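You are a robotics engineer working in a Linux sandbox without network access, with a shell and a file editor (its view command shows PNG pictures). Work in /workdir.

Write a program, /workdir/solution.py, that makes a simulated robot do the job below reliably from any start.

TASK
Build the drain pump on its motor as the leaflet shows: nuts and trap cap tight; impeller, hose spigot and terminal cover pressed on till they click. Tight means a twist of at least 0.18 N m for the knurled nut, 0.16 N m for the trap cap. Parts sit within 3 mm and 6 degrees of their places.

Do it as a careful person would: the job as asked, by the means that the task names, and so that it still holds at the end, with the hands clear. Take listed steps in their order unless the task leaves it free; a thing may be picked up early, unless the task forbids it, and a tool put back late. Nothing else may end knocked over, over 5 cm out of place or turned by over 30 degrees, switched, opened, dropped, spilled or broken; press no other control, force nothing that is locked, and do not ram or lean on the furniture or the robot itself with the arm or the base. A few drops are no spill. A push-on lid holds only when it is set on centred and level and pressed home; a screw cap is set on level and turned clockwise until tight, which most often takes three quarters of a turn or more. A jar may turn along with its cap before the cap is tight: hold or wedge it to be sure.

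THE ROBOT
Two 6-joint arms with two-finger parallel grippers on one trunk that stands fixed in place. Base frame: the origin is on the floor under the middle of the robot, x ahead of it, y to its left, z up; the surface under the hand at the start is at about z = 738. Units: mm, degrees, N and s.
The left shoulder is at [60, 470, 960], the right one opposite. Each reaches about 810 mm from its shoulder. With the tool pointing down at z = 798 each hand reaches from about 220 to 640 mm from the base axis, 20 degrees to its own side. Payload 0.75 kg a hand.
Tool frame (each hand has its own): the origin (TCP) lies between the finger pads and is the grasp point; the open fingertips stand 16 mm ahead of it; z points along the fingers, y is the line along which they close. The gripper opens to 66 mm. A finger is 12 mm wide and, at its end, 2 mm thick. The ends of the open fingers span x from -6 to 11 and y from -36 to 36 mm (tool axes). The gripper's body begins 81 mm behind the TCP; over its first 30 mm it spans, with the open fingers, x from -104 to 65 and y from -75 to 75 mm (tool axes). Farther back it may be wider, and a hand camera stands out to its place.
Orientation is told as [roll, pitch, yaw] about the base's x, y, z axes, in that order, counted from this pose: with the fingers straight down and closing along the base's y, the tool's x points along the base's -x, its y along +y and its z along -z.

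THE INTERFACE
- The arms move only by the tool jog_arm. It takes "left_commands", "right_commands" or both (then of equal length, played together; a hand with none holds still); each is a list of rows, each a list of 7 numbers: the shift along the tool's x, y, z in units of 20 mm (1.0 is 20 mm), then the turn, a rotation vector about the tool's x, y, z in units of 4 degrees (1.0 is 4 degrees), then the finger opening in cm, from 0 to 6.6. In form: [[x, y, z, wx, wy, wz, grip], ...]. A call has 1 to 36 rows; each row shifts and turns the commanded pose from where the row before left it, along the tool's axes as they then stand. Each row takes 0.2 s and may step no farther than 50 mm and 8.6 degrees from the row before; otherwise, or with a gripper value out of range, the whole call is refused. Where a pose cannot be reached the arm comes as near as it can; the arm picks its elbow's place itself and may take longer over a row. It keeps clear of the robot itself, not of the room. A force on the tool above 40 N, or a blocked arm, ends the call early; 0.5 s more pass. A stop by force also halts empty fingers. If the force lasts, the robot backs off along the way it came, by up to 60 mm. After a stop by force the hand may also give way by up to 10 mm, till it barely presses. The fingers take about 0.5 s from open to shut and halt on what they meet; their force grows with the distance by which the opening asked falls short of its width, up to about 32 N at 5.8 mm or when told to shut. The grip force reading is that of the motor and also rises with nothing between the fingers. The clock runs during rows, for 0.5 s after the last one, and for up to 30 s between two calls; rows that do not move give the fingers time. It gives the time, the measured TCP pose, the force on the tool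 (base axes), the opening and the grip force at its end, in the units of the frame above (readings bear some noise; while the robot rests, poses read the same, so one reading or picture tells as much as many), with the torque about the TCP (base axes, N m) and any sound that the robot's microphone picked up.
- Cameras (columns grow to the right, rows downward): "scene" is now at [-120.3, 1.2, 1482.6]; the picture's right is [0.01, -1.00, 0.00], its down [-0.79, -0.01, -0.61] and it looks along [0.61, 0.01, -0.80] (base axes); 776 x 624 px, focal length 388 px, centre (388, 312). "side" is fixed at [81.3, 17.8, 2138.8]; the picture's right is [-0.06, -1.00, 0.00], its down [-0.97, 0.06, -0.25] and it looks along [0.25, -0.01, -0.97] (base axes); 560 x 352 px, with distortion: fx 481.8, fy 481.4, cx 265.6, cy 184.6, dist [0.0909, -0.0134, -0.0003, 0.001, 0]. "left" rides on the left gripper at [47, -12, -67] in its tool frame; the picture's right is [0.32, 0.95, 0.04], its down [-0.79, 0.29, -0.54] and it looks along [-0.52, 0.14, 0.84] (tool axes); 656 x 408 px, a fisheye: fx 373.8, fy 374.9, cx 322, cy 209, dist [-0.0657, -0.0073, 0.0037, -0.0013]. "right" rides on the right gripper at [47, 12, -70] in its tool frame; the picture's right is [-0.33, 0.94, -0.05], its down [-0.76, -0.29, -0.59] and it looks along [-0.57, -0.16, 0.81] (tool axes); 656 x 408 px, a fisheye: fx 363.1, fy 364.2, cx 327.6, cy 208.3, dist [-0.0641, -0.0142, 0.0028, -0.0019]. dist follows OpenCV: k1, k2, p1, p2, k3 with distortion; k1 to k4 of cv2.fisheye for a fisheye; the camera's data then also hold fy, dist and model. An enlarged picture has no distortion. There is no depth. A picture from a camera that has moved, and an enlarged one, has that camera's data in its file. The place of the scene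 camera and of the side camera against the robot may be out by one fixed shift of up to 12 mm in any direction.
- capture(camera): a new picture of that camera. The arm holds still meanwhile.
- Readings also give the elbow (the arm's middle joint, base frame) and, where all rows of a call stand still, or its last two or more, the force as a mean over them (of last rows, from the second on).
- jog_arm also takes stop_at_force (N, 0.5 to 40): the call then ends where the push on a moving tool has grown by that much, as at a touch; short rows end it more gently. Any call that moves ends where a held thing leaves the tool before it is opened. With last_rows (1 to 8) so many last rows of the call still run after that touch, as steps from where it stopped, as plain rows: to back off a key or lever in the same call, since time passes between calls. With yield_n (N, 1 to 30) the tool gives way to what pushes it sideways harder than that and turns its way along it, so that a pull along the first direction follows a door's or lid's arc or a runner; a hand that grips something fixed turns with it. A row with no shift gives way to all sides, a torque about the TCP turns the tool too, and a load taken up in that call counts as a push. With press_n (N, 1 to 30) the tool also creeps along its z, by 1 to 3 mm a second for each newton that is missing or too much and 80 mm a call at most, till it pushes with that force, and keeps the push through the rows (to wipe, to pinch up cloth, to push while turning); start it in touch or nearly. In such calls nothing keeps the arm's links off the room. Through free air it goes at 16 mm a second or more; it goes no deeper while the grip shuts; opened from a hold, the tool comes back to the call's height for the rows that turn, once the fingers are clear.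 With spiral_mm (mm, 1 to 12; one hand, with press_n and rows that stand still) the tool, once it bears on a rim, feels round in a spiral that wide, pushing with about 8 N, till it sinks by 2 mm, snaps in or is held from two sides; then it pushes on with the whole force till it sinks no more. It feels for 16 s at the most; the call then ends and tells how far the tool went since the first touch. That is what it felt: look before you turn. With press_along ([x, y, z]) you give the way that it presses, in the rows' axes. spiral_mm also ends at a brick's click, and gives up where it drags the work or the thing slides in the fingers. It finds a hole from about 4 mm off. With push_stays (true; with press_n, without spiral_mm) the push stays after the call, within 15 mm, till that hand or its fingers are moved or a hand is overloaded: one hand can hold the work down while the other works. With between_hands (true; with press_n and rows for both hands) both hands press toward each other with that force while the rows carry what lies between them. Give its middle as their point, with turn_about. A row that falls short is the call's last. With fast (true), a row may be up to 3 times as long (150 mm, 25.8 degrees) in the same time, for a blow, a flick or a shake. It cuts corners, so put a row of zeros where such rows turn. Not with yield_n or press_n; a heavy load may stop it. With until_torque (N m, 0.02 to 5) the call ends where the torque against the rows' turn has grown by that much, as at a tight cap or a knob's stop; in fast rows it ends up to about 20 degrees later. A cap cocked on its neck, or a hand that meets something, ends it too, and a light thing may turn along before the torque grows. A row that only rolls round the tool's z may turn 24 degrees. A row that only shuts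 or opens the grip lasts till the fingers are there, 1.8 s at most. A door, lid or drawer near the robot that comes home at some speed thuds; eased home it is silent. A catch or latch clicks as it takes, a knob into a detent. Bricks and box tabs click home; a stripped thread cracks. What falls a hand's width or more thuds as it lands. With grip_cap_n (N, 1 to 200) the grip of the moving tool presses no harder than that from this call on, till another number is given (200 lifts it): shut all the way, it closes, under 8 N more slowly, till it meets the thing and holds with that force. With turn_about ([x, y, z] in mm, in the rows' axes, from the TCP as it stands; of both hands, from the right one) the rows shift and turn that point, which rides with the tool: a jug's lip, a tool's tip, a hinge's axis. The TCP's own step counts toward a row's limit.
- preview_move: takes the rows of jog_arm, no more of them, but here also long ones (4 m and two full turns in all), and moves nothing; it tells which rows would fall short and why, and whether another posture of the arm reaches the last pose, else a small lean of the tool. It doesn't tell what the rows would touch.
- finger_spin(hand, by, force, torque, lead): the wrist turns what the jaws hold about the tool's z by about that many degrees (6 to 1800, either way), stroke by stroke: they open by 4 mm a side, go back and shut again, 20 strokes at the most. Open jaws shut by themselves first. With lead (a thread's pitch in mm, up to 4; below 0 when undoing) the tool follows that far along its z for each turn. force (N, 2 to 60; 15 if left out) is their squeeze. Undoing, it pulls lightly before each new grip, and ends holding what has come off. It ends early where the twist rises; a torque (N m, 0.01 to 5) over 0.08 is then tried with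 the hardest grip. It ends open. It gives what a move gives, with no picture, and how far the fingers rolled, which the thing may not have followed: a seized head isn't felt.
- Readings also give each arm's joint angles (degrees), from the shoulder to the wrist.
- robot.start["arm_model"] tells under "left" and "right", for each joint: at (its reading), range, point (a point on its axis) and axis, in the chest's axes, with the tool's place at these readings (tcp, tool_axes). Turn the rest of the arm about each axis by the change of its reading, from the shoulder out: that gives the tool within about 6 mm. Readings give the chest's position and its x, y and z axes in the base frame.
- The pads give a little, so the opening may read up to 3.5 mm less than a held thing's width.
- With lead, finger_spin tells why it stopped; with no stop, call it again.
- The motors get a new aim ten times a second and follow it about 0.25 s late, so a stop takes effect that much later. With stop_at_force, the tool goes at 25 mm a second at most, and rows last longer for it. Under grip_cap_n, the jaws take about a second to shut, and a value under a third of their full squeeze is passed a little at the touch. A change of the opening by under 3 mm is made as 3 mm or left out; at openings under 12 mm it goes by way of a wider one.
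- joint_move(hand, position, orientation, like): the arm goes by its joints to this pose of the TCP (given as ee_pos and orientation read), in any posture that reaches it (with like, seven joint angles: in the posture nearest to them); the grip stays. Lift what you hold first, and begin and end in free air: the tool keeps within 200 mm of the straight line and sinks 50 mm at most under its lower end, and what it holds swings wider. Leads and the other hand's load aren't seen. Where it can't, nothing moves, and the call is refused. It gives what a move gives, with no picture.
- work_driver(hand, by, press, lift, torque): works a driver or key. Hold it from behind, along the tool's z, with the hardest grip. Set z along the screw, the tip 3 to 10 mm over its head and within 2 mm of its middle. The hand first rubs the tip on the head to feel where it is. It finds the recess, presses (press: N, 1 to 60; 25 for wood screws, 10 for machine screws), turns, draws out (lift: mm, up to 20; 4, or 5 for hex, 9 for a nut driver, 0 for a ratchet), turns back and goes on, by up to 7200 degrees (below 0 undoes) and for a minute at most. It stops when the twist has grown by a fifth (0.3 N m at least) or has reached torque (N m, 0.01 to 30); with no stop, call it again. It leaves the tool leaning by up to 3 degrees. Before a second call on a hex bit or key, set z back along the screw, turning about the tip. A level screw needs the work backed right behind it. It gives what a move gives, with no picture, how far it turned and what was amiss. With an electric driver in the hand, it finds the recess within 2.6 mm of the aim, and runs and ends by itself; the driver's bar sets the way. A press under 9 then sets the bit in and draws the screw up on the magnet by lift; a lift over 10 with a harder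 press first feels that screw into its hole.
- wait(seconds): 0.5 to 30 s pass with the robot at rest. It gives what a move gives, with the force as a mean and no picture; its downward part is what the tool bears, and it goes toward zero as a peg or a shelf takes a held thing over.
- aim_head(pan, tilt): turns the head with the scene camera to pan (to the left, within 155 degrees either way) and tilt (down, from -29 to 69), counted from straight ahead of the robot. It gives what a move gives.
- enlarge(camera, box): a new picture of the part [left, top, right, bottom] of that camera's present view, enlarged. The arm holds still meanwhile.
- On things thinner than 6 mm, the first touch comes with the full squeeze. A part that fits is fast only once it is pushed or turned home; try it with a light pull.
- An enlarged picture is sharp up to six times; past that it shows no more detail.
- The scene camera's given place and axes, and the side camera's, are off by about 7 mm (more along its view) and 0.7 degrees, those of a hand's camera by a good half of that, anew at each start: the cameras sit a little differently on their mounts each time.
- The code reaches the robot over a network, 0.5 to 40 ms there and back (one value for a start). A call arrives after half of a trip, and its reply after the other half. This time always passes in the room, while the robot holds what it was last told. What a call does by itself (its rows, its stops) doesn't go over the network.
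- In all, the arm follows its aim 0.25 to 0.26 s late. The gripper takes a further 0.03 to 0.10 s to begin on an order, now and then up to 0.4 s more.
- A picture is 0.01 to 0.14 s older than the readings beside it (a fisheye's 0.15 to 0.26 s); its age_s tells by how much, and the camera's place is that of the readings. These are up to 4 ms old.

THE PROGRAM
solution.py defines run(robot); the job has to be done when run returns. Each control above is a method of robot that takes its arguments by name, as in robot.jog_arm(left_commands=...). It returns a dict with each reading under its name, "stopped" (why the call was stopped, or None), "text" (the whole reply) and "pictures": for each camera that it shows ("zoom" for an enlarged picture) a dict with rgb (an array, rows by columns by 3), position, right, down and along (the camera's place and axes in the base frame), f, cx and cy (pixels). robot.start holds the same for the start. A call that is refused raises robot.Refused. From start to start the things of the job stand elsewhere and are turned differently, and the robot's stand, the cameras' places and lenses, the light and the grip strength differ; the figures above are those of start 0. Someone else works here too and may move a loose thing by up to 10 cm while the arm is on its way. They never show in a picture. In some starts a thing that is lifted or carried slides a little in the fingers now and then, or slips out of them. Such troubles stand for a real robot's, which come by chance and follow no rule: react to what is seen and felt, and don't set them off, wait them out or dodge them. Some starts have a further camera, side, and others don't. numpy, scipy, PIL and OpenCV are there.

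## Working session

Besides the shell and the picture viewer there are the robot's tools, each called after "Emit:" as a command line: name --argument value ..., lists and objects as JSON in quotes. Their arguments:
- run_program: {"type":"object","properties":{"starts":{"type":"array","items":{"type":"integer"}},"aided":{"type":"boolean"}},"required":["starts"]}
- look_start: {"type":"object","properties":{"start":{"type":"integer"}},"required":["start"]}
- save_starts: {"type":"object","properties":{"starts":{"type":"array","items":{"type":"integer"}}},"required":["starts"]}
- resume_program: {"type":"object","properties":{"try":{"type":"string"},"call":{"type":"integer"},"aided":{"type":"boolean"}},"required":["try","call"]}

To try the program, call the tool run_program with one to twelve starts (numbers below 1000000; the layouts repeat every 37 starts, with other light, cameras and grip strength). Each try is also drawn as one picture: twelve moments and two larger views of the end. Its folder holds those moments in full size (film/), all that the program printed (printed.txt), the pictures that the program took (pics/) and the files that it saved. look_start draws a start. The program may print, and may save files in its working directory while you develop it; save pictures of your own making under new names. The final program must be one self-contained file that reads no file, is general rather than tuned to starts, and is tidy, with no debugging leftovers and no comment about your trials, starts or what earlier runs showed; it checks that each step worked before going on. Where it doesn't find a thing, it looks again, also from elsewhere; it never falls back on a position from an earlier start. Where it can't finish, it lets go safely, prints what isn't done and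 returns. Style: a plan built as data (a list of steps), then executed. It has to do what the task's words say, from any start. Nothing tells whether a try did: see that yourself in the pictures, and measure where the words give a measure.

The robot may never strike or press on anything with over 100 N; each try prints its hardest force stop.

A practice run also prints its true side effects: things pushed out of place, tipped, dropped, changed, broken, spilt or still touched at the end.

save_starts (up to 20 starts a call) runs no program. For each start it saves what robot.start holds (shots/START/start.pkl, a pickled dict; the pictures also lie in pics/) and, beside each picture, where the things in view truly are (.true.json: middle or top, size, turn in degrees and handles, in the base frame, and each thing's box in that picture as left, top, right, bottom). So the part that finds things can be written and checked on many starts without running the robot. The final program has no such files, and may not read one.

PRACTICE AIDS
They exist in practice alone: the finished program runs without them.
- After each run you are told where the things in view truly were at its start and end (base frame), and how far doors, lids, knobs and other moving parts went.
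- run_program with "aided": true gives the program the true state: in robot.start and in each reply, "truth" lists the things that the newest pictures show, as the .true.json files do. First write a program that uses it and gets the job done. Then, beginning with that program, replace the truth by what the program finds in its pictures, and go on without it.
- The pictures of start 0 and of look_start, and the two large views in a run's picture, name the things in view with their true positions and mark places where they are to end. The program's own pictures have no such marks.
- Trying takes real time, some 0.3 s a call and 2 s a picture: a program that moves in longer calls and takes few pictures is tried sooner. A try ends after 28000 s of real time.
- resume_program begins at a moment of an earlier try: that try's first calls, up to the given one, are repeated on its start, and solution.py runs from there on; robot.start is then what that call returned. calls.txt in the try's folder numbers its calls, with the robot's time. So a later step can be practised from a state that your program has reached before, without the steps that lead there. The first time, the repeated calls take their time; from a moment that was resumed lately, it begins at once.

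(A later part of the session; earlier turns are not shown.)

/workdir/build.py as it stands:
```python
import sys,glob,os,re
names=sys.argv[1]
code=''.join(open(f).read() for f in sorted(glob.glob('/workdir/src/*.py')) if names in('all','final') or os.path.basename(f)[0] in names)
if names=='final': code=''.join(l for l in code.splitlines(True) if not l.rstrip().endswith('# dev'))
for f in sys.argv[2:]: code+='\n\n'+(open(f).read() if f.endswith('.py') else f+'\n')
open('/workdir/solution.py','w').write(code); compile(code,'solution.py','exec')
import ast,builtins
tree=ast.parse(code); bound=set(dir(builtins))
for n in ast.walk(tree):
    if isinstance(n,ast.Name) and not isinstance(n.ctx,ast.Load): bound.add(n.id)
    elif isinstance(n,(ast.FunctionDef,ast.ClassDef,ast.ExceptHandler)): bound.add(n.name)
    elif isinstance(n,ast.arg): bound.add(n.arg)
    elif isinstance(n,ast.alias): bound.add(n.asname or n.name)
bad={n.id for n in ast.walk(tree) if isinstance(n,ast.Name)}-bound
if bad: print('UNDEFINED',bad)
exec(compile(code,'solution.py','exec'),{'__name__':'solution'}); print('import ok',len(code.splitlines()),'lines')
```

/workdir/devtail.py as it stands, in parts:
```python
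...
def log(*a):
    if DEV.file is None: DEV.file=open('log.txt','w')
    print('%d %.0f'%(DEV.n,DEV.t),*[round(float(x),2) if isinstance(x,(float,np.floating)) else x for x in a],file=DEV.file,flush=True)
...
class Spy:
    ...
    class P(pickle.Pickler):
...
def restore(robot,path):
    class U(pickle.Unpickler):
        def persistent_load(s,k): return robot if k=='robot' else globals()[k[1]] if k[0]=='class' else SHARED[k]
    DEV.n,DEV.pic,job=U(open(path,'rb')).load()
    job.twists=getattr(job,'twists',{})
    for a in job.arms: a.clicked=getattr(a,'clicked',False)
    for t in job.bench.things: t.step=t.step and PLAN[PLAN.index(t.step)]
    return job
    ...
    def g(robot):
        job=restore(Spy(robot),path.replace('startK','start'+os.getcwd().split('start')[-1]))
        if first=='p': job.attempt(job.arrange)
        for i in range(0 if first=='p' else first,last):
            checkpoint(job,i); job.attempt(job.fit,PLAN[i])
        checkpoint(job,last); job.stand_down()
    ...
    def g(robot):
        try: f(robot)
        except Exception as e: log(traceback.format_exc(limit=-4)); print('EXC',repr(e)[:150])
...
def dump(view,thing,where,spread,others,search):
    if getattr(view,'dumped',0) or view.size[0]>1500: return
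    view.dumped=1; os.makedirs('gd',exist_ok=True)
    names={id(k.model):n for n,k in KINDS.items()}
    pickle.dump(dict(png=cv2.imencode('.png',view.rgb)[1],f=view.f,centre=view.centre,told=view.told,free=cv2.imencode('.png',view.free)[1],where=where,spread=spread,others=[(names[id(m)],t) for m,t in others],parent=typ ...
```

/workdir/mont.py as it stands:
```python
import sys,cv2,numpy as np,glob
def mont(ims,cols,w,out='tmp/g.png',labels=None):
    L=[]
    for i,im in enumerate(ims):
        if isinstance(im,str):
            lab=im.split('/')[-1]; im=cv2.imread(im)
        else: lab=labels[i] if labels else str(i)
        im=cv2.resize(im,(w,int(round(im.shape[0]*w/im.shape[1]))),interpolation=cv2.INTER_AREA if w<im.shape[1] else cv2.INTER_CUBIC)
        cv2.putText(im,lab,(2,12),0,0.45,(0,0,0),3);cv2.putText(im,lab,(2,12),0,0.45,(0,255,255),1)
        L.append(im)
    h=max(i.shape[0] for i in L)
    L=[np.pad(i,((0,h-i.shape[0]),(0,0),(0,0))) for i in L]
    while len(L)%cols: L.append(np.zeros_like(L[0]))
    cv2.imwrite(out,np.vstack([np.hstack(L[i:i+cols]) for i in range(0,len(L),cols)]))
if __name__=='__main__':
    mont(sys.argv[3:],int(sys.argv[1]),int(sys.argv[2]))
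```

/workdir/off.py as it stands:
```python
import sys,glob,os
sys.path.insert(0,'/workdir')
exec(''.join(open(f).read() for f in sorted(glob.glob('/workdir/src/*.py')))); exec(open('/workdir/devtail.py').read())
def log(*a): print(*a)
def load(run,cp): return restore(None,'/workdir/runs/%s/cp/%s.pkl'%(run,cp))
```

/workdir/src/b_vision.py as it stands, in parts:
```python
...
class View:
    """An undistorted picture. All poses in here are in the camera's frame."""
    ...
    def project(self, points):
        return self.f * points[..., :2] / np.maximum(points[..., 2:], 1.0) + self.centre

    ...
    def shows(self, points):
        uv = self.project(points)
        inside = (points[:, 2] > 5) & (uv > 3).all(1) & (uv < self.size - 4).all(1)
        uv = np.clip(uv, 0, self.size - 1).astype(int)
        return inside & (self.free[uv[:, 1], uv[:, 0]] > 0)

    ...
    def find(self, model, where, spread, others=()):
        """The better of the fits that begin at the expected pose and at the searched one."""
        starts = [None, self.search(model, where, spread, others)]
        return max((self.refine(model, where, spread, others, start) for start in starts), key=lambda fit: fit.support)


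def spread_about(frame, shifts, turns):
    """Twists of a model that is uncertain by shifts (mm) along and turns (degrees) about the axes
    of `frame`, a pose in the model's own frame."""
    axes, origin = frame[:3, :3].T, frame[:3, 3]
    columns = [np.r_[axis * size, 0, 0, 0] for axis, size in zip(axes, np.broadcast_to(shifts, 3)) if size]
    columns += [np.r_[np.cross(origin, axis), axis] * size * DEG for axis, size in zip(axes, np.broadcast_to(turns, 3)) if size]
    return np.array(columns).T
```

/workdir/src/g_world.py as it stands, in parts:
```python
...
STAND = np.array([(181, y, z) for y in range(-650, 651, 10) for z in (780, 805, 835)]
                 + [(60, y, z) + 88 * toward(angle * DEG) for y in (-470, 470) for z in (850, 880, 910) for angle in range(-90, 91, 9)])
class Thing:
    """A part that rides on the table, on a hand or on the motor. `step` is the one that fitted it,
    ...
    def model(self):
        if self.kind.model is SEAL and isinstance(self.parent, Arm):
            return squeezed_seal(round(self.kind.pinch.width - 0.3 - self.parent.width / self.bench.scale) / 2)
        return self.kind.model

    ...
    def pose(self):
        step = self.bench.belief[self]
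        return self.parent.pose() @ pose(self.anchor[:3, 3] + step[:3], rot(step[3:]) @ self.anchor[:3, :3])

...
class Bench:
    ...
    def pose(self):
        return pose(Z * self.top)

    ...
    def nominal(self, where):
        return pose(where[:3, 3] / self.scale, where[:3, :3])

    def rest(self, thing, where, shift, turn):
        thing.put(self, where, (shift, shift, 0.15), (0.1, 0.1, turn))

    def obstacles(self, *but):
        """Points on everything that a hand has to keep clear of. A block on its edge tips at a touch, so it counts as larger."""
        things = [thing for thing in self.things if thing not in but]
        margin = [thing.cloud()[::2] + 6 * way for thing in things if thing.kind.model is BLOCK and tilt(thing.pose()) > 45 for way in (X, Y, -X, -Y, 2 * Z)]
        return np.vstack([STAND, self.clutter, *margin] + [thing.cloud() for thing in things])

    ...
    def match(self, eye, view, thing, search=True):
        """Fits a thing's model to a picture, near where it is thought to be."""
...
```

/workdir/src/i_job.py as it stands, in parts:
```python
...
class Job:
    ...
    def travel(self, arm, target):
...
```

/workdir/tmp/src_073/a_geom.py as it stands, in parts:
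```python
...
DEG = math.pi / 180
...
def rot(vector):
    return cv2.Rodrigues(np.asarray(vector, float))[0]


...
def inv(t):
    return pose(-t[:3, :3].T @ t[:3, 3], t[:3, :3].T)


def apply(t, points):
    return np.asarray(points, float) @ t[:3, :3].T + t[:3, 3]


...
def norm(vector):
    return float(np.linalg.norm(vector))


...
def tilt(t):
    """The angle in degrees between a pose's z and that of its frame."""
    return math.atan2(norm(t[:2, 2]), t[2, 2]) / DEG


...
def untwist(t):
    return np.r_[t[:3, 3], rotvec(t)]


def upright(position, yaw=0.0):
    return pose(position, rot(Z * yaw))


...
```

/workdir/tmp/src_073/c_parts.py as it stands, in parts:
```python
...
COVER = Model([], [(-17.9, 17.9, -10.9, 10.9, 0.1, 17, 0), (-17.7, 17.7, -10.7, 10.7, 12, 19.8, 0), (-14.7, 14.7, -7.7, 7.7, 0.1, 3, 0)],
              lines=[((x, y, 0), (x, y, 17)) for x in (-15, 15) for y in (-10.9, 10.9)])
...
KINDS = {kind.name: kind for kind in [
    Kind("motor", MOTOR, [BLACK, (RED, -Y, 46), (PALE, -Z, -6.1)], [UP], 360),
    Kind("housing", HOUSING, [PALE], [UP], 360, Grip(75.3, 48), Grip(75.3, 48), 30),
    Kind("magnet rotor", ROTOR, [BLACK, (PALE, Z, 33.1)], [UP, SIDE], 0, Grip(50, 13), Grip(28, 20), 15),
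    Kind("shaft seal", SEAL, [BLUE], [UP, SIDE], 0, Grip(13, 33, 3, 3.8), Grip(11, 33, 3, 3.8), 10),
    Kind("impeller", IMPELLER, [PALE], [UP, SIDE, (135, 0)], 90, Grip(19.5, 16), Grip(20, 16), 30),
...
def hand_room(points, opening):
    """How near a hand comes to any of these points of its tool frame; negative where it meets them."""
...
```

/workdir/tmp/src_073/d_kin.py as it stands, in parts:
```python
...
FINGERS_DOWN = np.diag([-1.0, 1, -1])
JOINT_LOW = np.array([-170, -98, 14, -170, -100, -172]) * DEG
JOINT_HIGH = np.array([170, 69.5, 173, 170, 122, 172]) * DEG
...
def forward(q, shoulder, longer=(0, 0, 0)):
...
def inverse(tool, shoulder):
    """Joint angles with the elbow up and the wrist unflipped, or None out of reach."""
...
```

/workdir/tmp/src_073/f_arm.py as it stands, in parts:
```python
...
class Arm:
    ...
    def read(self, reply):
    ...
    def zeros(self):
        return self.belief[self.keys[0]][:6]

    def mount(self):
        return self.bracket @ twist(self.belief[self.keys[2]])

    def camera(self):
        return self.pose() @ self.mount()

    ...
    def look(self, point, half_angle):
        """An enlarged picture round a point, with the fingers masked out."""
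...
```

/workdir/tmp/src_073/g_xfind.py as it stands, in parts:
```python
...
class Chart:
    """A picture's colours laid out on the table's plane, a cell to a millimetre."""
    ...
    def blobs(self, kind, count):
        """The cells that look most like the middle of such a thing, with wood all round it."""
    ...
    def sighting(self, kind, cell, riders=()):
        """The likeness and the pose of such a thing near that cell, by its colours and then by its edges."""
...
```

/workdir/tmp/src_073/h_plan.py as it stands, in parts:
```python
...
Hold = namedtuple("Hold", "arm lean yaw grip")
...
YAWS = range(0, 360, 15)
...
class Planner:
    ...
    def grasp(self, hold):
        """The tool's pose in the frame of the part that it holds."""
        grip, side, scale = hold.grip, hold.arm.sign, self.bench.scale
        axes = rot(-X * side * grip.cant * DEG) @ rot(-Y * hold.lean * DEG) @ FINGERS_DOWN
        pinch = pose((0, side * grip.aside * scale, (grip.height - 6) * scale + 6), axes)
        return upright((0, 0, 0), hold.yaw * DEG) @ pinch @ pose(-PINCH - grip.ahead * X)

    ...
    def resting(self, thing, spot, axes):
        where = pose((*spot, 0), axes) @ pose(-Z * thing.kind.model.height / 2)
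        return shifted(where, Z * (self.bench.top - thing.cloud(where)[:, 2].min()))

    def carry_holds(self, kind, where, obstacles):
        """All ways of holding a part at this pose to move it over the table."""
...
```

```bash
cd /workdir && cat src/d_kin.py && cat > t20.py <<'E'
exec(open('/workdir/off.py').read())
job=load('083_start20',0); b=job.bench; P=job.planner
print(b.scale,b.top,[a.shoulder for a in job.arms],[a.zeros()/DEG for a in job.arms])
rotor=Thing(KINDS['magnet rotor'],b); b.rest(rotor,upright((189,-78,b.top)),1,1); b.things.append(rotor)
cover=[t for t in b.things if t.kind.model is COVER][0]; print(cover.pose())
for t in (rotor,cover):
    H=P.carry_holds(t.kind,t.pose(),b.obstacles(t)); print(t.kind.name,[(h.arm.side,h.lean,h.yaw,round(e,1)) for h,e in H.items()])
    out=[]
    for arm,lean,yaw,cant in itertools.product(job.arms,(0,15,28,40,52,-15,-28,-40,-52),YAWS,(0,)):
        h=Hold(arm,lean,yaw,t.kind.waist._replace(cant=cant)); tool=t.pose()@P.grasp(h); q=inverse(tool,arm.shoulder)
        if q is None: continue
        q=q-arm.zeros()
        r1=hand_room(apply(inv(tool),STAND),30); r2=hand_room(apply(inv(forward(q,arm.shoulder)),STAND),66)
        if r1>-5: out.append((arm.side,lean,yaw,round(r1),round(r2),(q/DEG).round().tolist()))
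    for o in out:
        q=np.array(o[-1])*DEG
        if (q>JOINT_LOW-8*DEG).all() and (q<JOINT_HIGH+8*DEG).all(): print(o)
E
python t20.py | cut -c1-200 | head -70
```

```text
# ---------------------------------------------------------------- arm kinematics

UPPER_ARM, FOREARM, HAND_LENGTH = (59.55, 300.0), 300.0, 199.8
TOOL_AXES = np.array([[0.0, 0, 1], [0, 1, 0], [-1, 0, 0]])
FINGERS_DOWN = np.diag([-1.0, 1, -1])
JOINT_LOW = np.array([-170, -98, 14, -170, -100, -172]) * DEG
JOINT_HIGH = np.array([170, 69.5, 173, 170, 122, 172]) * DEG
JOINT_MARGIN = np.array([8, 2, 8, 8, 8, 6]) * DEG


def forward(q, shoulder, longer=(0, 0, 0)):
    r = rot(Z * q[0]) @ rot(Y * q[1])
    elbow = shoulder + r @ (UPPER_ARM[0], 0, UPPER_ARM[1] + longer[0])
    r = r @ rot(Y * (q[2] - 90 * DEG))
    wrist = elbow + r[:, 0] * (FOREARM + longer[1])
    r = r @ rot(X * q[3]) @ rot(Y * q[4]) @ rot(X * q[5])
    return pose(wrist + r[:, 0] * (HAND_LENGTH + longer[2]), r @ TOOL_AXES)


def inverse(tool, shoulder):
    """Joint angles with the elbow up and the wrist unflipped, or None out of reach."""
    x, y, z = tool[:3, 3] - HAND_LENGTH * tool[:3, 2] - shoulder
    upper, span = math.hypot(*UPPER_ARM), math.sqrt(x * x + y * y + z * z)
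    if not 60 < span < upper + FOREARM:
        return None
    bend, kink = math.acos((span ** 2 - upper ** 2 - FOREARM ** 2) / (2 * upper * FOREARM)), math.atan2(*UPPER_ARM)
    lean = math.atan2(math.hypot(x, y), z) - math.atan2(FOREARM * math.sin(bend), upper + FOREARM * math.cos(bend))
    q = [math.atan2(y, x), lean - kink, bend + kink]
    r = (rot(Z * q[0]) @ rot(Y * (q[1] + q[2] - 90 * DEG))).T @ tool[:3, :3] @ TOOL_AXES.T
    return np.array(q + [math.atan2(r[1, 0], -r[2, 0]), math.acos(np.clip(r[0, 0], -1, 1)), math.atan2(r[0, 1], r[0, 2])])


def jacobian(q, shoulder):
    """Shift (mm) and turn of the tool, in base axes, for a turn of each joint."""
    here = forward(q, shoulder)
    moved = [forward(q + step, shoulder) for step in 1e-5 * np.eye(6)]
    return 1e5 * np.array([np.r_[t[:3, 3] - here[:3, 3], rotvec(t[:3, :3] @ here[:3, :3].T)] for t in moved]).T
1.0428329668538572 743.7826346917037 [array([ 60. , 470. , 959.9]), array([  60. , -470. ,  959.9])] [array([ 0.08,  0.04, -0.25, -1.42,  0.37, -2.62]), array([-0.45,  0.49, -0.23,  1.16, -1.86, -0.96
[[  -0.02   -1.     -0.    196.49]
 [   1.     -0.02    0.   -360.34]
 [  -0.     -0.      1.    743.8 ]
 [   0.      0.      0.      1.  ]]
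magnet rotor []
('left', 28, 180, 3, 5, [-68.0, 67.0, 36.0, -24.0, 89.0, 118.0])
('left', 28, 195, -3, -2, [-67.0, 59.0, 52.0, -27.0, 75.0, 109.0])
('left', 40, 195, -1, 0, [-63.0, 63.0, 48.0, -38.0, 81.0, 115.0])
('left', 40, 210, -4, -9, [-63.0, 55.0, 65.0, -43.0, 65.0, 111.0])
('left', 52, 195, 0, 1, [-61.0, 69.0, 42.0, -48.0, 88.0, 118.0])
('left', 52, 210, -3, -8, [-60.0, 58.0, 65.0, -55.0, 70.0, 120.0])
('left', -15, 0, 1, 2, [-71.0, 60.0, 46.0, -13.0, 79.0, -65.0])
('left', -28, 0, 3, 5, [-67.0, 68.0, 34.0, -24.0, 90.0, -62.0])
('left', -28, 15, -2, -1, [-67.0, 59.0, 52.0, -27.0, 75.0, -70.0])
('left', -40, 15, -1, 1, [-63.0, 64.0, 48.0, -38.0, 81.0, -65.0])
('left', -40, 30, -4, -9, [-63.0, 55.0, 65.0, -43.0, 65.0, -69.0])
('left', -52, 15, 0, 2, [-60.0, 70.0, 41.0, -48.0, 88.0, -62.0])
('left', -52, 30, -3, -6, [-60.0, 59.0, 64.0, -55.0, 70.0, -60.0])
('right', 28, 165, -2, -11, [59.0, 34.0, 101.0, 31.0, 59.0, -126.0])
('right', 28, 180, 3, -4, [61.0, 37.0, 95.0, 26.0, 67.0, -134.0])
('right', 28, 195, -3, -11, [62.0, 40.0, 89.0, 20.0, 74.0, -142.0])
('right', 40, 150, -4, -16, [54.0, 35.0, 107.0, 49.0, 58.0, -131.0])
('right', 40, 165, 0, -8, [55.0, 39.0, 98.0, 40.0, 68.0, -135.0])
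('right', 40, 180, 4, -3, [57.0, 43.0, 89.0, 32.0, 77.0, -140.0])
('right', 40, 195, -1, -8, [59.0, 47.0, 81.0, 25.0, 86.0, -146.0])
('right', 40, 210, -4, -13, [62.0, 50.0, 73.0, 19.0, 93.0, -153.0])
('right', 52, 150, -2, -11, [49.0, 40.0, 105.0, 57.0, 67.0, -141.0])
('right', 52, 165, 1, -8, [51.0, 45.0, 94.0, 47.0, 77.0, -141.0])
('right', 52, 180, 4, -3, [54.0, 50.0, 83.0, 38.0, 88.0, -143.0])
('right', 52, 195, 0, -7, [57.0, 54.0, 72.0, 31.0, 98.0, -147.0])
('right', 52, 210, -3, -8, [61.0, 59.0, 62.0, 23.0, 107.0, -153.0])
('right', -15, 0, 1, -3, [65.0, 33.0, 100.0, 15.0, 57.0, 55.0])
('right', -28, 0, 3, -3, [60.0, 38.0, 94.0, 25.0, 67.0, 46.0])
('right', -28, 15, -2, -8, [62.0, 41.0, 88.0, 20.0, 74.0, 37.0])
('right', -28, 330, -5, -17, [58.0, 31.0, 108.0, 37.0, 51.0, 61.0])
('right', -28, 345, -1, -8, [59.0, 35.0, 101.0, 31.0, 59.0, 53.0])
('right', -40, 0, 4, -3, [56.0, 44.0, 88.0, 32.0, 77.0, 40.0])
('right', -40, 15, -1, -8, [59.0, 48.0, 80.0, 25.0, 86.0, 34.0])
('right', -40, 30, -4, -10, [62.0, 52.0, 72.0, 19.0, 94.0, 27.0])
('right', -40, 330, -3, -11, [53.0, 35.0, 107.0, 49.0, 58.0, 48.0])
('right', -40, 345, 1, -8, [54.0, 39.0, 97.0, 40.0, 68.0, 45.0])
('right', -52, 0, 4, -3, [53.0, 50.0, 82.0, 38.0, 88.0, 37.0])
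('right', -52, 15, 0, -7, [57.0, 56.0, 71.0, 30.0, 98.0, 33.0])
('right', -52, 30, -3, -7, [61.0, 60.0, 60.0, 23.0, 108.0, 27.0])
('right', -52, 315, -5, -18, [48.0, 36.0, 115.0, 71.0, 58.0, 36.0])
('right', -52, 330, -2, -8, [49.0, 41.0, 105.0, 57.0, 67.0, 39.0])
('right', -52, 345, 1, -8, [51.0, 45.0, 93.0, 46.0, 78.0, 39.0])
terminal cover [('right', -40, 270, np.float64(14.4))]
('right', 15, 90, 0, -6, [31.0, 11.0, 149.0, 12.0, 35.0, -162.0])
('right', 28, 60, -3, -13, [16.0, 16.0, 147.0, 29.0, 43.0, -161.0])
('right', 28, 75, 6, -4, [21.0, 17.0, 144.0, 21.0, 46.0, -164.0])
('right', 28, 90, 12, 5, [26.0, 18.0, 141.0, 14.0, 49.0, -168.0])
('right', 28, 105, 6, -4, [31.0, 19.0, 139.0, 8.0, 51.0, -172.0])
('right', 28, 120, -4, -15, [36.0, 20.0, 138.0, 2.0, 52.0, -177.0])
('right', 40, 45, -2, -17, [5.0, 23.0, 146.0, 39.0, 50.0, -167.0])
('right', 40, 60, 5, -9, [11.0, 24.0, 141.0, 30.0, 54.0, -167.0])
('right', 40, 75, 11, 0, [17.0, 25.0, 137.0, 22.0, 58.0, -168.0])
('right', 40, 90, 17, 9, [23.0, 26.0, 133.0, 15.0, 61.0, -171.0])
('right', 40, 105, 11, 1, [29.0, 27.0, 131.0, 8.0, 63.0, -174.0])
('right', 40, 120, 4, -8, [36.0, 28.0, 130.0, 2.0, 64.0, -177.0])
('right', 40, 135, -3, -15, [42.0, 28.0, 130.0, -4.0, 64.0, 179.0])
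('right', 52, 45, 0, -14, [-0.0, 31.0, 140.0, 38.0, 60.0, -172.0])
('right', 52, 60, 8, -6, [7.0, 32.0, 134.0, 30.0, 65.0, -171.0])
('right', 52, 75, 16, 4, [14.0, 34.0, 130.0, 22.0, 69.0, -171.0])
('right', 52, 90, 20, 12, [21.0, 35.0, 126.0, 15.0, 72.0, -172.0])
('right', 52, 105, 15, 3, [28.0, 35.0, 123.0, 9.0, 74.0, -175.0])
('right', 52, 120, 8, -3, [35.0, 36.0, 122.0, 2.0, 76.0, -177.0])
('right', 52, 135, -2, -11, [43.0, 36.0, 122.0, -4.0, 76.0, 180.0])
('right', -15, 255, 1, -8, [27.0, 11.0, 150.0, 18.0, 33.0, 24.0])
```

```bash
cd /workdir && grep -h -i -o '!!.*\(itself\|clear\|own\).*' runs/0[4-8]*/log.txt | cut -c1-330 | head -4; cat > exp25.py <<'E'
def experiment(robot):
    job=restore(robot,'/workdir/runs/083_start20/cp/0.pkl'); b=job.bench; arm=job.arms[1]
    def tool(x,y,z,lean,flip=0):
        return pose((x,y,z),rot(Y*lean*DEG)@rot(Z*flip*DEG)@FINGERS_DOWN)
    for i,(T,pt) in enumerate([(tool(260,-470,880,50),(181,-470,790)),(tool(250,-300,900,35),(181,-340,790)),(tool(235,-100,910,30),(181,-80,790))]):
        job.travel(arm,T); v=arm.look(np.array(pt,float),33); im=(255*(v.rgb[:,:,::-1]/255.)**.45).astype(np.uint8).copy()
        for x,z,c in((181,833,(0,255,0)),(181,813,(255,255,0)),(181,793,(0,0,255)),(181,773,(255,0,255)),(181,b.top,(255,0,0)),(141,b.top,(255,0,0))):
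            for p in v.project(apply(inv(arm.camera()),[(x,y,z) for y in range(pt[1]-150,pt[1]+150,6)])): cv2.circle(im,(int(p[0]),int(p[1])),1,c,-1)
        cv2.imwrite('x%d.jpg'%i,im)
    here=forward(arm.aim,arm.shoulder)
    for lean,z,w in((40,772,3.),(40,772,6.6),(40,795,3.),(40,752,3.),(28,772,3.),(52,772,3.)):
        rows=[]; T=arm.sent
        for x in [240,215,*range(210,160,-2)]:
            N=tool(x,-100,z,lean); s=untwist(inv(T)@N); rows.append([*map(float,s/np.repeat([20,4*DEG],3)),w]); T=N
        r=robot.preview_move(right_commands=rows); log(lean,z,w,r['text'][:420])
E
python build.py all devtail.py exp25.py "run=guarded(spied(experiment))"
```

```text
import ok 2229 lines
```

Emit:
resume_program --try "083_start20" --call 125 --aided true

```text
start 20: the program ran to its end; ended at 220 s after 16 calls; force stops 0; side effects: none; picture: runs/084_start20/film.png
truly, at the start (base frame, mm): pump motor middle [376.0, -52.0, 807.0], turned -100.0 degrees; magnet rotor middle [189.0, -78.0, 780.0], turned 95.0 degrees; shaft seal middle [458.0, -268.0, 755.0]; gasket ring middle [411.0, 376.0, 751.0]; pump housing middle [453.0, 159.0, 787.0], turned 68.0 degrees; check valve middle [335.0, 209.0, 761.0], turned -74.0 degrees; coin strainer middle [272.0, -231.0, 768.0], turned 121.0 degrees; impeller middle [410.0, -237.0, 758.0], turned 30.0 degrees; knurled nut middle [316.0, 421.0, 755.0], turned 28.0 degrees; knurled nut middle [464.0, -351.0, 755.0], turned 108.0 degrees; knurled nut middle [332.0, -215.0, 755.0], turned -70.0 degrees; hose spigot middle [255.0, -460.0, 764.0], turned -30.0 degrees; trap cap middle [362.0, -434.0, 762.0], turned 32.0 degrees; terminal cover middle [195.0, -359.0, 757.0], turned 91.0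 degrees; rotor block middle [263.0, 140.0, 778.0], turned -115.0 degrees; rubber mount middle [633.0, -579.0, 761.0], turned -72.0 degrees
truly, at the end (base frame, mm): pump motor middle [352.0, -90.0, 807.0], turned -104.0 degrees; magnet rotor middle [189.0, -78.0, 780.0], turned 95.0 degrees; shaft seal middle [458.0, -268.0, 755.0]; gasket ring middle [411.0, 376.0, 751.0]; pump housing middle [453.0, 159.0, 787.0], turned 68.0 degrees; check valve middle [335.0, 209.0, 761.0], turned -74.0 degrees; coin strainer middle [272.0, -231.0, 768.0], turned 121.0 degrees; impeller middle [410.0, -237.0, 758.0], turned 30.0 degrees; knurled nut middle [316.0, 421.0, 755.0], turned 28.0 degrees; knurled nut middle [464.0, -351.0, 755.0], turned 108.0 degrees; knurled nut middle [332.0, -215.0, 755.0], turned -70.0 degrees; hose spigot middle [255.0, -460.0, 764.0], turned -30.0 degrees; trap cap middle [362.0, -434.0, 762.0], turned 32.0 degrees; terminal cover middle [195.0, -359.0, 757.0], turned 91.0 degrees; rotor block middle [263.0, 140.0, 778.0], turned -115.0 degrees; leaflet middle [671.0, -124.0, 887.0], turned -97.0 degrees
```

```bash
cd /workdir && grep -v '  ! ' runs/084_start20/log.txt | cut -c1-460 | head -20; python mont.py 3 440 runs/084_start20/x?.jpg
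```

```text
136 220 40 772 3.0 right hand would fall short: row 15, 16, 17, 18, 19, 20, 21, 22, 23, 24, 25, 26, 27 (row 15: the arm would meet the robot's body; short by 5.0 mm and 0.0 degrees; no clear posture reaches the last pose from here)
137 220 40 772 6.6 right hand would fall short: row 15, 16, 17, 18, 19, 20, 21, 22, 23, 24, 25, 26, 27 (row 15: the arm would meet the robot's body; short by 5.0 mm and 0.0 degrees; no clear posture reaches the last pose from here)
138 220 40 795 3.0 right hand would fall short: row 12, 13, 14, 15, 16, 17, 18, 19, 20, 21, 22, 23, 24, 25, 26, 27 (row 12: the arm would meet the robot's body; short by 4.0 mm and 0.0 degrees; no clear posture reaches the last pose from here)
139 220 40 752 3.0 right hand would fall short: row 20, 21, 22, 23, 24, 25, 26, 27 (row 20: the arm would meet the robot's body; short by 4.0 mm and 0.0 degrees; no clear posture reaches the last pose from here)
140 220 28 772 3.0 right hand would fall short: row 15, 16, 17, 18, 19, 20, 21, 22, 23, 24, 25, 26, 27 (row 15: the arm would meet the robot's body; short by 4.0 mm and 0.0 degrees; no clear posture reaches the last pose from here)
141 220 52 772 3.0 right hand would fall short: row 13, 14, 15, 16, 17, 18, 19, 20, 21, 22, 23, 24, 25, 26, 27 (row 13: the arm would meet the robot's body; short by 5.0 mm and 0.0 degrees; no clear posture reaches the last pose from here)
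```

View /workdir/tmp/g.png

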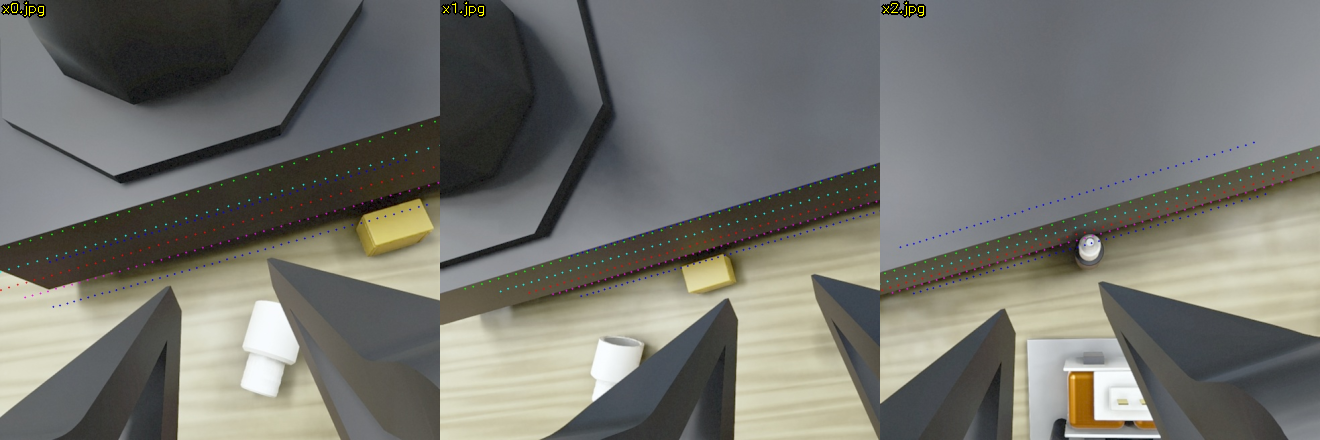

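```bash
cd /workdir; cat > exp25.py <<'E'
def experiment(robot):
    job=restore(robot,'/workdir/runs/083_start20/cp/0.pkl'); b=job.bench; out=[]
    for cx,y,lean in[(165,-400,28),(195,-400,28),(235,-400,35),(165,-130,28),(195,-130,28),(235,-130,35),(300,-130,50),(195,130,28),(195,400,28)]:
        arm=job.arms[y<0]; axes=rot(Y*lean*DEG)@rot(Z*-18*arm.sign*DEG)@FINGERS_DOWN
        T=pose((cx,y,b.top+270),axes)@pose(-arm.mount()[:3,3])
        try: job.travel(arm,T)
        except Trouble as e: log(cx,y,e); continue
        v=arm.look(np.array((190,y,b.top)),33); out.append((cx,y,v.rgb,v.f,v.centre,v.told,v.free,arm.camera())); log(cx,y,arm.camera()[:3,3],arm.q/DEG)
    pickle.dump(out,open('views.pkl','wb'))
E
python build.py all devtail.py exp25.py "run=guarded(spied(experiment))"; sed -n 78,101p src/b_vision.py;  sed -n 116,250p src/b_vision.py
```

```text
import ok 2223 lines
    def hides(self, eye, points):
        return self.first_hit(eye, points) < 1 - 0.25 / np.linalg.norm(points - eye, axis=1)


# ---------------------------------------------------------------- pictures and edge fitting

Fit = namedtuple("Fit", "pose information support count")


class View:
    """An undistorted picture. All poses in here are in the camera's frame."""
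    BINS = 8

    def __init__(self, picture):
        self.rgb = picture["rgb"]
        self.f, self.centre = float(picture["f"]), np.array([picture["cx"], picture["cy"]], float) - 0.5
        u, _, vt = np.linalg.svd(np.c_[picture["right"], picture["down"], picture["along"]])
        self.told = pose(picture["position"], u @ vt)
        self.size = np.array(self.rgb.shape[1::-1])
        self.free = np.ones(self.rgb.shape[:2], np.uint8)
        tone = cv2.GaussianBlur(self.rgb.astype(np.float32), (0, 0), 0.8)
        self.tone = np.sqrt((tone + 6) / (np.percentile(tone[::8, ::8], 90) + 30))
        self._distances = None

        flat = (np.asarray(pixels, float) - self.centre) / self.f
        return np.concatenate([flat, np.ones_like(flat[..., :1])], -1)

    def shows(self, points):
        uv = self.project(points)
        inside = (points[:, 2] > 5) & (uv > 3).all(1) & (uv < self.size - 4).all(1)
        uv = np.clip(uv, 0, self.size - 1).astype(int)
        return inside & (self.free[uv[:, 1], uv[:, 0]] > 0)

    def tints(self, points):
        u, v = self.project(points[self.shows(points)]).astype(int).T
        return np.log(self.rgb[v, u] + 8.0).T

    def yellow(self, points):
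        """The share of these points that appear on yellow."""
        r, g, b = self.tints(points)
        return np.sum((g - b > 0.45) & (r - g < 0.45)) / max(len(r), 1)

    def red(self, points):
        r, g, b = self.tints(points)
        return np.sum(r - 1.3 * g + 0.3 * b > 0.55) / max(len(r), 1)

    def distances(self):
        """For each edge direction, the distance in pixels to the nearest clear edge, at half size."""
        if self._distances is None:
            half = cv2.resize(self.tone, None, fx=0.5, fy=0.5, interpolation=cv2.INTER_AREA)
            gx, gy = cv2.Sobel(half, -1, 1, 0), cv2.Sobel(half, -1, 0, 1)
            best = (gx ** 2 + gy ** 2).argmax(2)[..., None]
            gx, gy = (np.take_along_axis(g, best, 2)[..., 0] for g in (gx, gy))
            edge = cv2.Canny((gx * 1000).astype(np.int16), (gy * 1000).astype(np.int16), 170, 330, L2gradient=True) > 0
            angle = np.arctan2(gy, gx) / math.pi * self.BINS
            self._distances = 2 * np.stack([
                cv2.distanceTransform(np.uint8(~(edge & (np.abs(wrap(angle - k, self.BINS)) < 0.95))), cv2.DIST_L2, 3)
                for k in range(self.BINS)]).clip(0, 500)
        return self._distances

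    def samples(self, model, where, others, spacing):
        """Visible edge points of the model: pixels, normals and the pixels' change with a twist."""
        eye = inv(where)[:3, 3]
        points, tangents = model.edges(eye, spacing * norm(eye) / self.f)
        for test in [lambda p: ~self.shows(apply(where, p)), lambda p: model.hides(eye, p)] + [
                lambda p, m=m, t=inv(t): m.hides(t[:3, 3], apply(t @ where, p)) for m, t in others]:
            keep = ~test(points)
            points, tangents = points[keep], tangents[keep]
        seen = apply(where, points)
        uv = self.project(seen)
        along = unit(self.project(seen + 0.01 * tangents @ where[:3, :3].T) - uv)
        moves = [np.tile(axis, (len(points), 1)) for axis in (X, Y, Z)] + [np.cross(axis, points) for axis in (X, Y, Z)]
        moves = np.stack(moves, 1) @ where[:3, :3].T
        change = (self.project(seen[:, None] + 1e-4 * moves) - uv[:, None]) * 1e4
        return uv, np.c_[-along[:, 1], along[:, 0]], change

    def edges_across(self, uv, normals, reach, count=4):
        """The strongest edges along each normal: their offsets and weights."""
        steps = np.arange(-reach - 2, reach + 3, dtype=np.float32)
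        along = np.c_[normals[:, 1], -normals[:, 0]]
        strips = [cv2.remap(self.tone, ((uv + k * along)[:, None] + steps[None, :, None] * normals[:, None]).astype(np.float32),
                            None, cv2.INTER_LINEAR, borderMode=cv2.BORDER_REPLICATE) for k in (-2.5, -1, 1, 2.5)]
        mean = sum(strips) / 4
        slope = np.linalg.norm(mean[:, 2:] - mean[:, :-2], axis=2)
        slant = np.linalg.norm(strips[2] - strips[1], axis=2)[:, 2:-2]
        left, mid, right = slope[:, :-2], slope[:, 1:-1], slope[:, 2:]
        strength = np.where((mid > left) & (mid >= right) & (slant < 0.5 * mid + 0.01) & (mid > 0.03), mid, 0)
        offsets = steps[2:-2] + np.clip(0.5 * (left - right) / (left - 2 * mid + right - 1e-9), -0.5, 0.5)
        top = np.argsort(-strength, 1)[:, :count]
        strength = np.take_along_axis(strength, top, 1)
        return np.take_along_axis(offsets, top, 1), strength ** 2 / (strength ** 2 + 0.12 ** 2)

    def search(self, model, where, spread, others=(), tries=2500):
        """Likely poses round `where`; the columns of spread are twists of one standard deviation."""
        uv, normals, change = self.samples(model, where, others, 7)
        if len(uv) < 12:
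            return where
        random = np.random.default_rng(0)
        some = random.permutation(len(uv))[:220]
        uv, normals = uv[some], normals[some]
        change = np.einsum("nkc,kj->jnc", change[some], spread).reshape(spread.shape[1], -1)
        bins = np.round(np.arctan2(normals[:, 1], normals[:, 0]) / math.pi * self.BINS).astype(int) % self.BINS
        maps = self.distances()
        axes, gains, _ = np.linalg.svd(change / math.sqrt(len(uv)), full_matrices=False)
        crowd = random.normal(size=(tries, len(gains))) * 1.2
        crowd[0] = 0
        width = max(gains[0] * 0.3, 3.0)
        while True:
            at = ((uv.ravel() + crowd @ change) * 0.5 + 0.25).astype(np.int32)
            gap = maps[bins, at[:, 1::2].clip(0, maps.shape[1] - 1), at[:, 0::2].clip(0, maps.shape[2] - 1)]
            score = (1 / (1 + (gap / np.float32(width)) ** 2)).mean(1) - 0.002 * (crowd ** 2).sum(1)
            best = crowd[np.argsort(-score)[:30]]
            if width < 2.5:
                return where @ twist(spread @ best[0])
            jitter = random.normal(size=(30, 25, len(gains))) * np.minimum(0.45 * width / (gains + 1e-9), 0.6)
            jitter[:, 0] = 0
            crowd = (best[:, None] + jitter @ axes.T).reshape(-1, len(gains))
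            width *= 0.72

    def refine(self, model, where, spread, others=(), start=None, widths=(4.0, 2.0, 1.1)):
        """Least-squares fit of the model's edges to the picture's, with `where` and spread as the prior."""
        state = np.zeros(spread.shape[1])
        if start is not None:
            state = np.linalg.lstsq(spread, untwist(inv(where) @ start), rcond=None)[0]
        for width in widths:
            uv, normals, change = self.samples(model, where @ twist(spread @ state), others, 3 + 1.5 * width)
            if len(uv) < 12:
                return Fit(where, np.zeros((6, 6)), 0.0, 0)
            offsets, strength = self.edges_across(uv, normals, int(3 * width + 1))
            full = np.einsum("nkc,nc->nk", change, normals)
            slope, step = full @ spread, np.zeros(len(state))
            trust = min(1.0, 60 / len(uv)) / (0.6 * width) ** 2
            for _ in range(6):
                miss = offsets - (slope @ step)[:, None]
                near = strength * np.exp(-0.5 * (miss / width) ** 2)
                weights = near / (near.sum(1, keepdims=True) + 0.25)
                weight = trust * weights.sum(1)
                step += np.linalg.solve(slope.T @ (slope * weight[:, None]) + np.eye(len(state)),
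                                        trust * slope.T @ (weights * miss).sum(1) - state - step)
            state += step
        support = float(((np.abs(miss) < 1.6) * np.sqrt(strength)).max(1).mean())
        return Fit(where @ twist(spread @ state), full.T @ (full * weight[:, None]), support, len(uv))

    def find(self, model, where, spread, others=()):
        """The better of the fits that begin at the expected pose and at the searched one."""
        starts = [None, self.search(model, where, spread, others)]
        return max((self.refine(model, where, spread, others, start) for start in starts), key=lambda fit: fit.support)


def spread_about(frame, shifts, turns):
    """Twists of a model that is uncertain by shifts (mm) along and turns (degrees) about the axes
    of `frame`, a pose in the model's own frame."""
    axes, origin = frame[:3, :3].T, frame[:3, 3]
    columns = [np.r_[axis * size, 0, 0, 0] for axis, size in zip(axes, np.broadcast_to(shifts, 3)) if size]
    columns += [np.r_[np.cross(origin, axis), axis] * size * DEG for axis, size in zip(axes, np.broadcast_to(turns, 3)) if size]
    return np.array(columns).T
```

Emit:
resume_program --try "083_start20" --call 125 --aided false

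```text
start 20: the program ran to its end; ended at 243 s after 30 calls; force stops 0; side effects: none; picture: runs/085_start20/film.png
truly, at the start (base frame, mm): pump motor middle [376.0, -52.0, 807.0], turned -100.0 degrees; magnet rotor middle [189.0, -78.0, 780.0], turned 95.0 degrees; shaft seal middle [458.0, -268.0, 755.0]; gasket ring middle [411.0, 376.0, 751.0]; pump housing middle [453.0, 159.0, 787.0], turned 68.0 degrees; check valve middle [335.0, 209.0, 761.0], turned -74.0 degrees; coin strainer middle [272.0, -231.0, 768.0], turned 121.0 degrees; impeller middle [410.0, -237.0, 758.0], turned 30.0 degrees; knurled nut middle [316.0, 421.0, 755.0], turned 28.0 degrees; knurled nut middle [464.0, -351.0, 755.0], turned 108.0 degrees; knurled nut middle [332.0, -215.0, 755.0], turned -70.0 degrees; hose spigot middle [255.0, -460.0, 764.0], turned -30.0 degrees; trap cap middle [362.0, -434.0, 762.0], turned 32.0 degrees; terminal cover middle [195.0, -359.0, 757.0], turned 91.0 degrees; rotor block middle [263.0, 140.0, 778.0], turned -115.0 degrees; rubber mount middle [633.0, -579.0, 761.0], turned -72.0 degrees
truly, at the end (base frame, mm): pump motor middle [352.0, -90.0, 807.0], turned -104.0 degrees; magnet rotor middle [189.0, -78.0, 780.0], turned 95.0 degrees; shaft seal middle [458.0, -268.0, 755.0]; gasket ring middle [411.0, 376.0, 751.0]; pump housing middle [453.0, 159.0, 787.0], turned 68.0 degrees; check valve middle [335.0, 209.0, 761.0], turned -74.0 degrees; coin strainer middle [272.0, -231.0, 768.0], turned 121.0 degrees; impeller middle [410.0, -237.0, 758.0], turned 30.0 degrees; knurled nut middle [316.0, 421.0, 755.0], turned 28.0 degrees; knurled nut middle [464.0, -351.0, 755.0], turned 108.0 degrees;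 knurled nut middle [332.0, -215.0, 755.0], turned -70.0 degrees; hose spigot middle [255.0, -460.0, 764.0], turned -30.0 degrees; trap cap middle [362.0, -434.0, 762.0], turned 32.0 degrees; terminal cover middle [195.0, -359.0, 757.0], turned 91.0 degrees; rotor block middle [263.0, 140.0, 778.0], turned -115.0 degrees
```

```bash
cd /workdir && cat > t21.py <<'E'
exec(open('/workdir/off.py').read())
def show(*a): pass
def dump(*a): pass
PAL=np.array([(120,190,220),(0,0,0),(255,255,255),(255,0,0),(0,160,0),(0,0,255),(0,255,255),(128,128,128)],np.uint8)
ims=[]
for cx,y,rgb,f,c,told,free,cam in pickle.load(open('runs/085_start20/views.pkl','rb')):
    job=load('083_start20',0); b=job.bench
    v=View(dict(rgb=rgb,f=f,cx=c[0]+.5,cy=c[1]+.5,right=told[:3,0],down=told[:3,1],along=told[:3,2],position=told[:3,3])); v.free=free
    ch=Chart(b,v,cam)
    for t in b.things:
        if t.kind.model is not COVER: ch.cover(t)
    if y>0: continue
    kind,W=(KINDS['magnet rotor'],upright((189,-78,b.top))) if y>-200 else (KINDS['terminal cover'],upright((195,-359,b.top),90*DEG))
    cell=ch.cell(apply(W,Z*kind.model.height/2)); s,w=ch.sighting(kind,cell)
    print(cx,y,cam[:3,3].round(),'score',round(s,2),None if w is None else (w[:3,3].round(),tilt(w)),'shows',ch.shows(apply(W,kind.model.cloud)).round(2),'blobs',[int(norm(c-cell)) for c in ch.blobs(kind,9)],'like',round(ch.match(kind,cell,W[:3,:3],[])[0],2),
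      'fit',v.find(kind.model,b.nominal(inv(cam)@W),spread_about(np.eye(4),(4,4,1),(0,0,5)))[2:])
    im=PAL[ch.colours]; im[ch.table==0]//=2
    ims.append(np.vstack([cv2.resize(rgb[:,:,::-1],(220,220),interpolation=cv2.INTER_AREA),cv2.resize(im[:110,cell[1]-55:cell[1]+55],(220,220),interpolation=0)]))
cv2.imwrite('tmp/g.png',np.hstack(ims))
E
python t21.py; grep -v '  ! ' runs/085_start20/log.txt | cut -c1-130
```

```text
165 -400 [ 166. -401. 1014.] score 1.52 (array([ 197., -361.,  744.]), 1.7192200324942234e-14) shows 0.9 blobs [16] like 0.86 fit (0.6703642010688782, 121)
195 -400 [ 196. -400. 1013.] score 1.52 (array([ 197., -360.,  744.]), 1.5792538665582572e-14) shows 0.75 blobs [15] like 0.68 fit (0.8514174818992615, 86)
235 -400 [ 236. -400. 1014.] score 1.5 (array([ 197., -361.,  744.]), 1.9046263108677526e-14) shows 0.87 blobs [19] like 0.76 fit (0.7300405502319336, 104)
165 -130 [ 165. -129. 1013.] score 1.19 (array([191., -80., 744.]), 1.8417516161139365e-14) shows 0.69 blobs [] like 0.7 fit (0.4924495220184326, 134)
195 -130 [ 196. -130. 1014.] score 0.88 (array([ 189., -118.,  754.]), 89.99999999999999) shows 0.42 blobs [110, 204, 25] like 0.47 fit (0.5722599625587463, 73)
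235 -130 [ 235. -131. 1014.] score 1.14 (array([191., -80., 744.]), 1.7858067260080003e-14) shows 0.7 blobs [30, 167] like 0.55 fit (0.5853553414344788, 114)
300 -130 [ 300. -130. 1014.] score 1.13 (array([190., -80., 744.]), 3.214238225801117e-14) shows 0.81 blobs [167, 31] like 0.51 fit (0.6266183257102966, 114)
129 213 165 -400 [ 165.54 -400.67 1013.91] [ 20.95 -15.7  137.11   7.95  86.59   0.55]
132 216 195 -400 [ 195.59 -400.03 1013.32] [ 18.65 -10.17 131.9    7.17  86.62  -1.44]
135 218 235 -400 [ 236.24 -400.07 1013.84] [ 15.76  -0.13 123.43   7.33  91.99  -4.34]
138 222 165 -130 [ 164.94 -128.72 1012.72] [58.83 16.16 98.24 22.37 83.46 34.58]
141 225 195 -130 [ 195.63 -129.88 1014.01] [55.28 19.02 93.68 21.28 86.67 31.96]
144 227 235 -130 [ 235.2  -130.68 1014.12] [50.11 25.19 86.52 24.52 94.   28.12]
147 230 300 -130 [ 299.62 -129.53 1013.77] [ 43.37  38.5   70.24  31.91 110.61  26.07]
152 239 195 130 [ 196.66  129.36 1012.59] [-55.67  16.32  97.48 -20.86  82.86 -28.77]
155 243 195 400 [ 195.04  401.05 1014.21] [-16.99 -13.61 134.5   -6.39  85.12   6.29]
```

View /workdir/tmp/g.png

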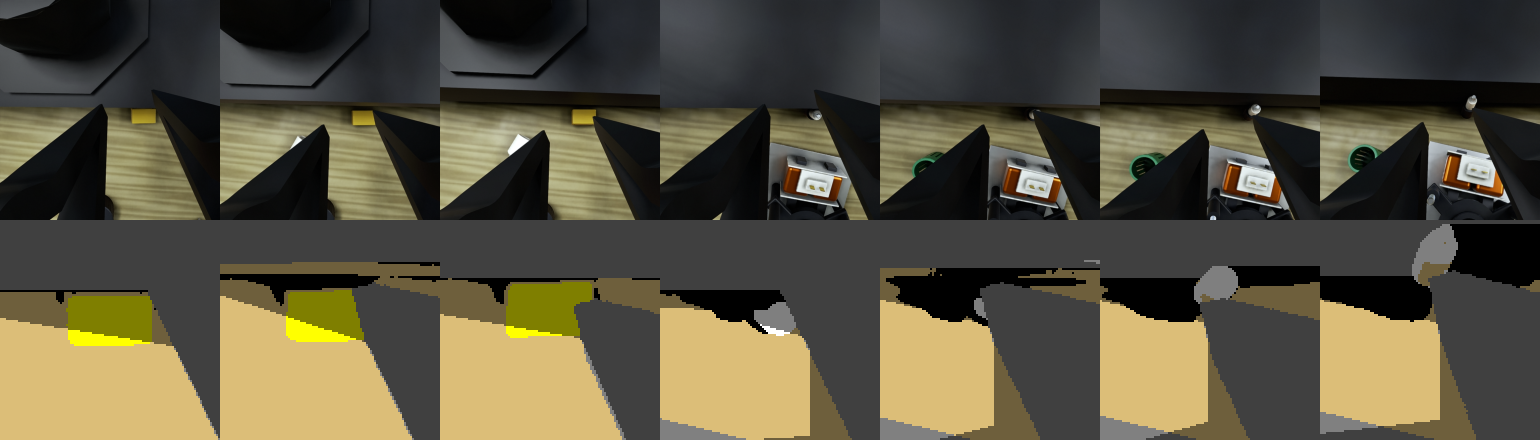

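```bash
cd /workdir && cat > t22.py <<'E'
exec(open('/workdir/off.py').read())
import time
job=load('083_start20',0); b=job.bench
for cx,y0,rgb,f,c,told,free,cam in pickle.load(open('runs/085_start20/views.pkl','rb')):
    if cx<230 and y0!=400: continue
    v=View(dict(rgb=rgb,f=f,cx=c[0]+.5,cy=c[1]+.5,right=told[:3,0],down=told[:3,1],along=told[:3,2],position=told[:3,3])); v.free=free
    print(cx,y0); out=[]
    for kind in KINDS.values():
        if kind.model.radius>35: continue
        th=Thing(kind,b); tip,spin=kind.postures[0]; R=[]; t0=time.time()
        for x,y,yaw in itertools.product((193,215),range(y0-160,y0+161,20),range(0,360 if tip%180 else kind.period or 1,30)):
            W=job.planner.resting(th,(x,y),rot(Z*yaw*DEG)@rot(Y*tip*DEG)@rot(Z*spin*DEG))
            fit=v.find(kind.model,b.nominal(inv(cam)@W),spread_about(pose(Z*kind.model.height/2,W[:3,:3].T),(8,8,0),(0,0,10)))
            p=cam@pose(fit.pose[:3,3]*b.scale); R.append((round(fit.support,2),fit.count,int(p[0,3]),int(p[1,3])))
        R=[r for r in R if r[1]>50 and r[2]>184]
        print('  ',kind.name,max(R),'%.1fs'%(time.time()-t0))
E
python t22.py
```

```text
235 -400
   magnet rotor (0.15, 140, 222, -448) 0.5s
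   shaft seal (0.27, 140, 191, -363) 0.4s
   impeller (0.25, 61, 236, -453) 1.6s
   gasket ring (0.19, 131, 203, -309) 0.6s
   knurled nut (0.3, 91, 196, -367) 0.3s
   check valve (0.25, 67, 201, -370) 0.3s
   hose spigot (0.41, 161, 199, -325) 5.7s
   coin strainer (0.24, 169, 196, -362) 0.4s
   trap cap (0.23, 59, 208, -256) 0.4s
   terminal cover (0.74, 105, 196, -360) 2.5s
235 -130
   magnet rotor (0.59, 114, 191, -79) 0.4s
   shaft seal (0.27, 92, 191, -66) 0.4s
   impeller (0.28, 64, 199, -71) 1.6s
   gasket ring (0.21, 89, 209, 34) 0.6s
   knurled nut (0.4, 62, 189, -69) 0.3s
   check valve (0.56, 51, 185, -70) 0.3s
   hose spigot (0.35, 82, 214, 0) 5.8s
   coin strainer (0.24, 78, 202, -53) 0.5s
   trap cap (0.27, 70, 208, -41) 0.4s
   terminal cover (0.45, 51, 189, -56) 2.5s
300 -130
   magnet rotor (0.62, 114, 190, -79) 0.4s
   shaft seal (0.21, 89, 194, -74) 0.3s
   impeller (0.26, 67, 193, -68) 1.4s
   gasket ring (0.15, 94, 209, 32) 0.5s
   knurled nut (0.22, 74, 192, -84) 0.3s
   check valve (0.32, 53, 186, -79) 0.2s
   hose spigot (0.5, 88, 188, -69) 5.3s
   coin strainer (0.23, 116, 192, -68) 0.4s
   trap cap (0.19, 75, 197, -42) 0.4s
   terminal cover (0.52, 67, 190, -58) 2.3s
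195 400
   magnet rotor (0.26, 89, 191, 545) 0.4s
   shaft seal (0.17, 132, 216, 540) 0.4s
   impeller (0.3, 145, 192, 460) 1.5s
   gasket ring (0.2, 150, 205, 573) 0.5s
   knurled nut (0.21, 81, 188, 541) 0.3s
   check valve (0.34, 66, 190, 527) 0.2s
   hose spigot (0.61, 128, 230, 533) 5.4s
   coin strainer (0.23, 92, 212, 558) 0.4s
   trap cap (0.37, 94, 226, 518) 0.4s
   terminal cover (0.59, 117, 188, 523) 2.4s
```

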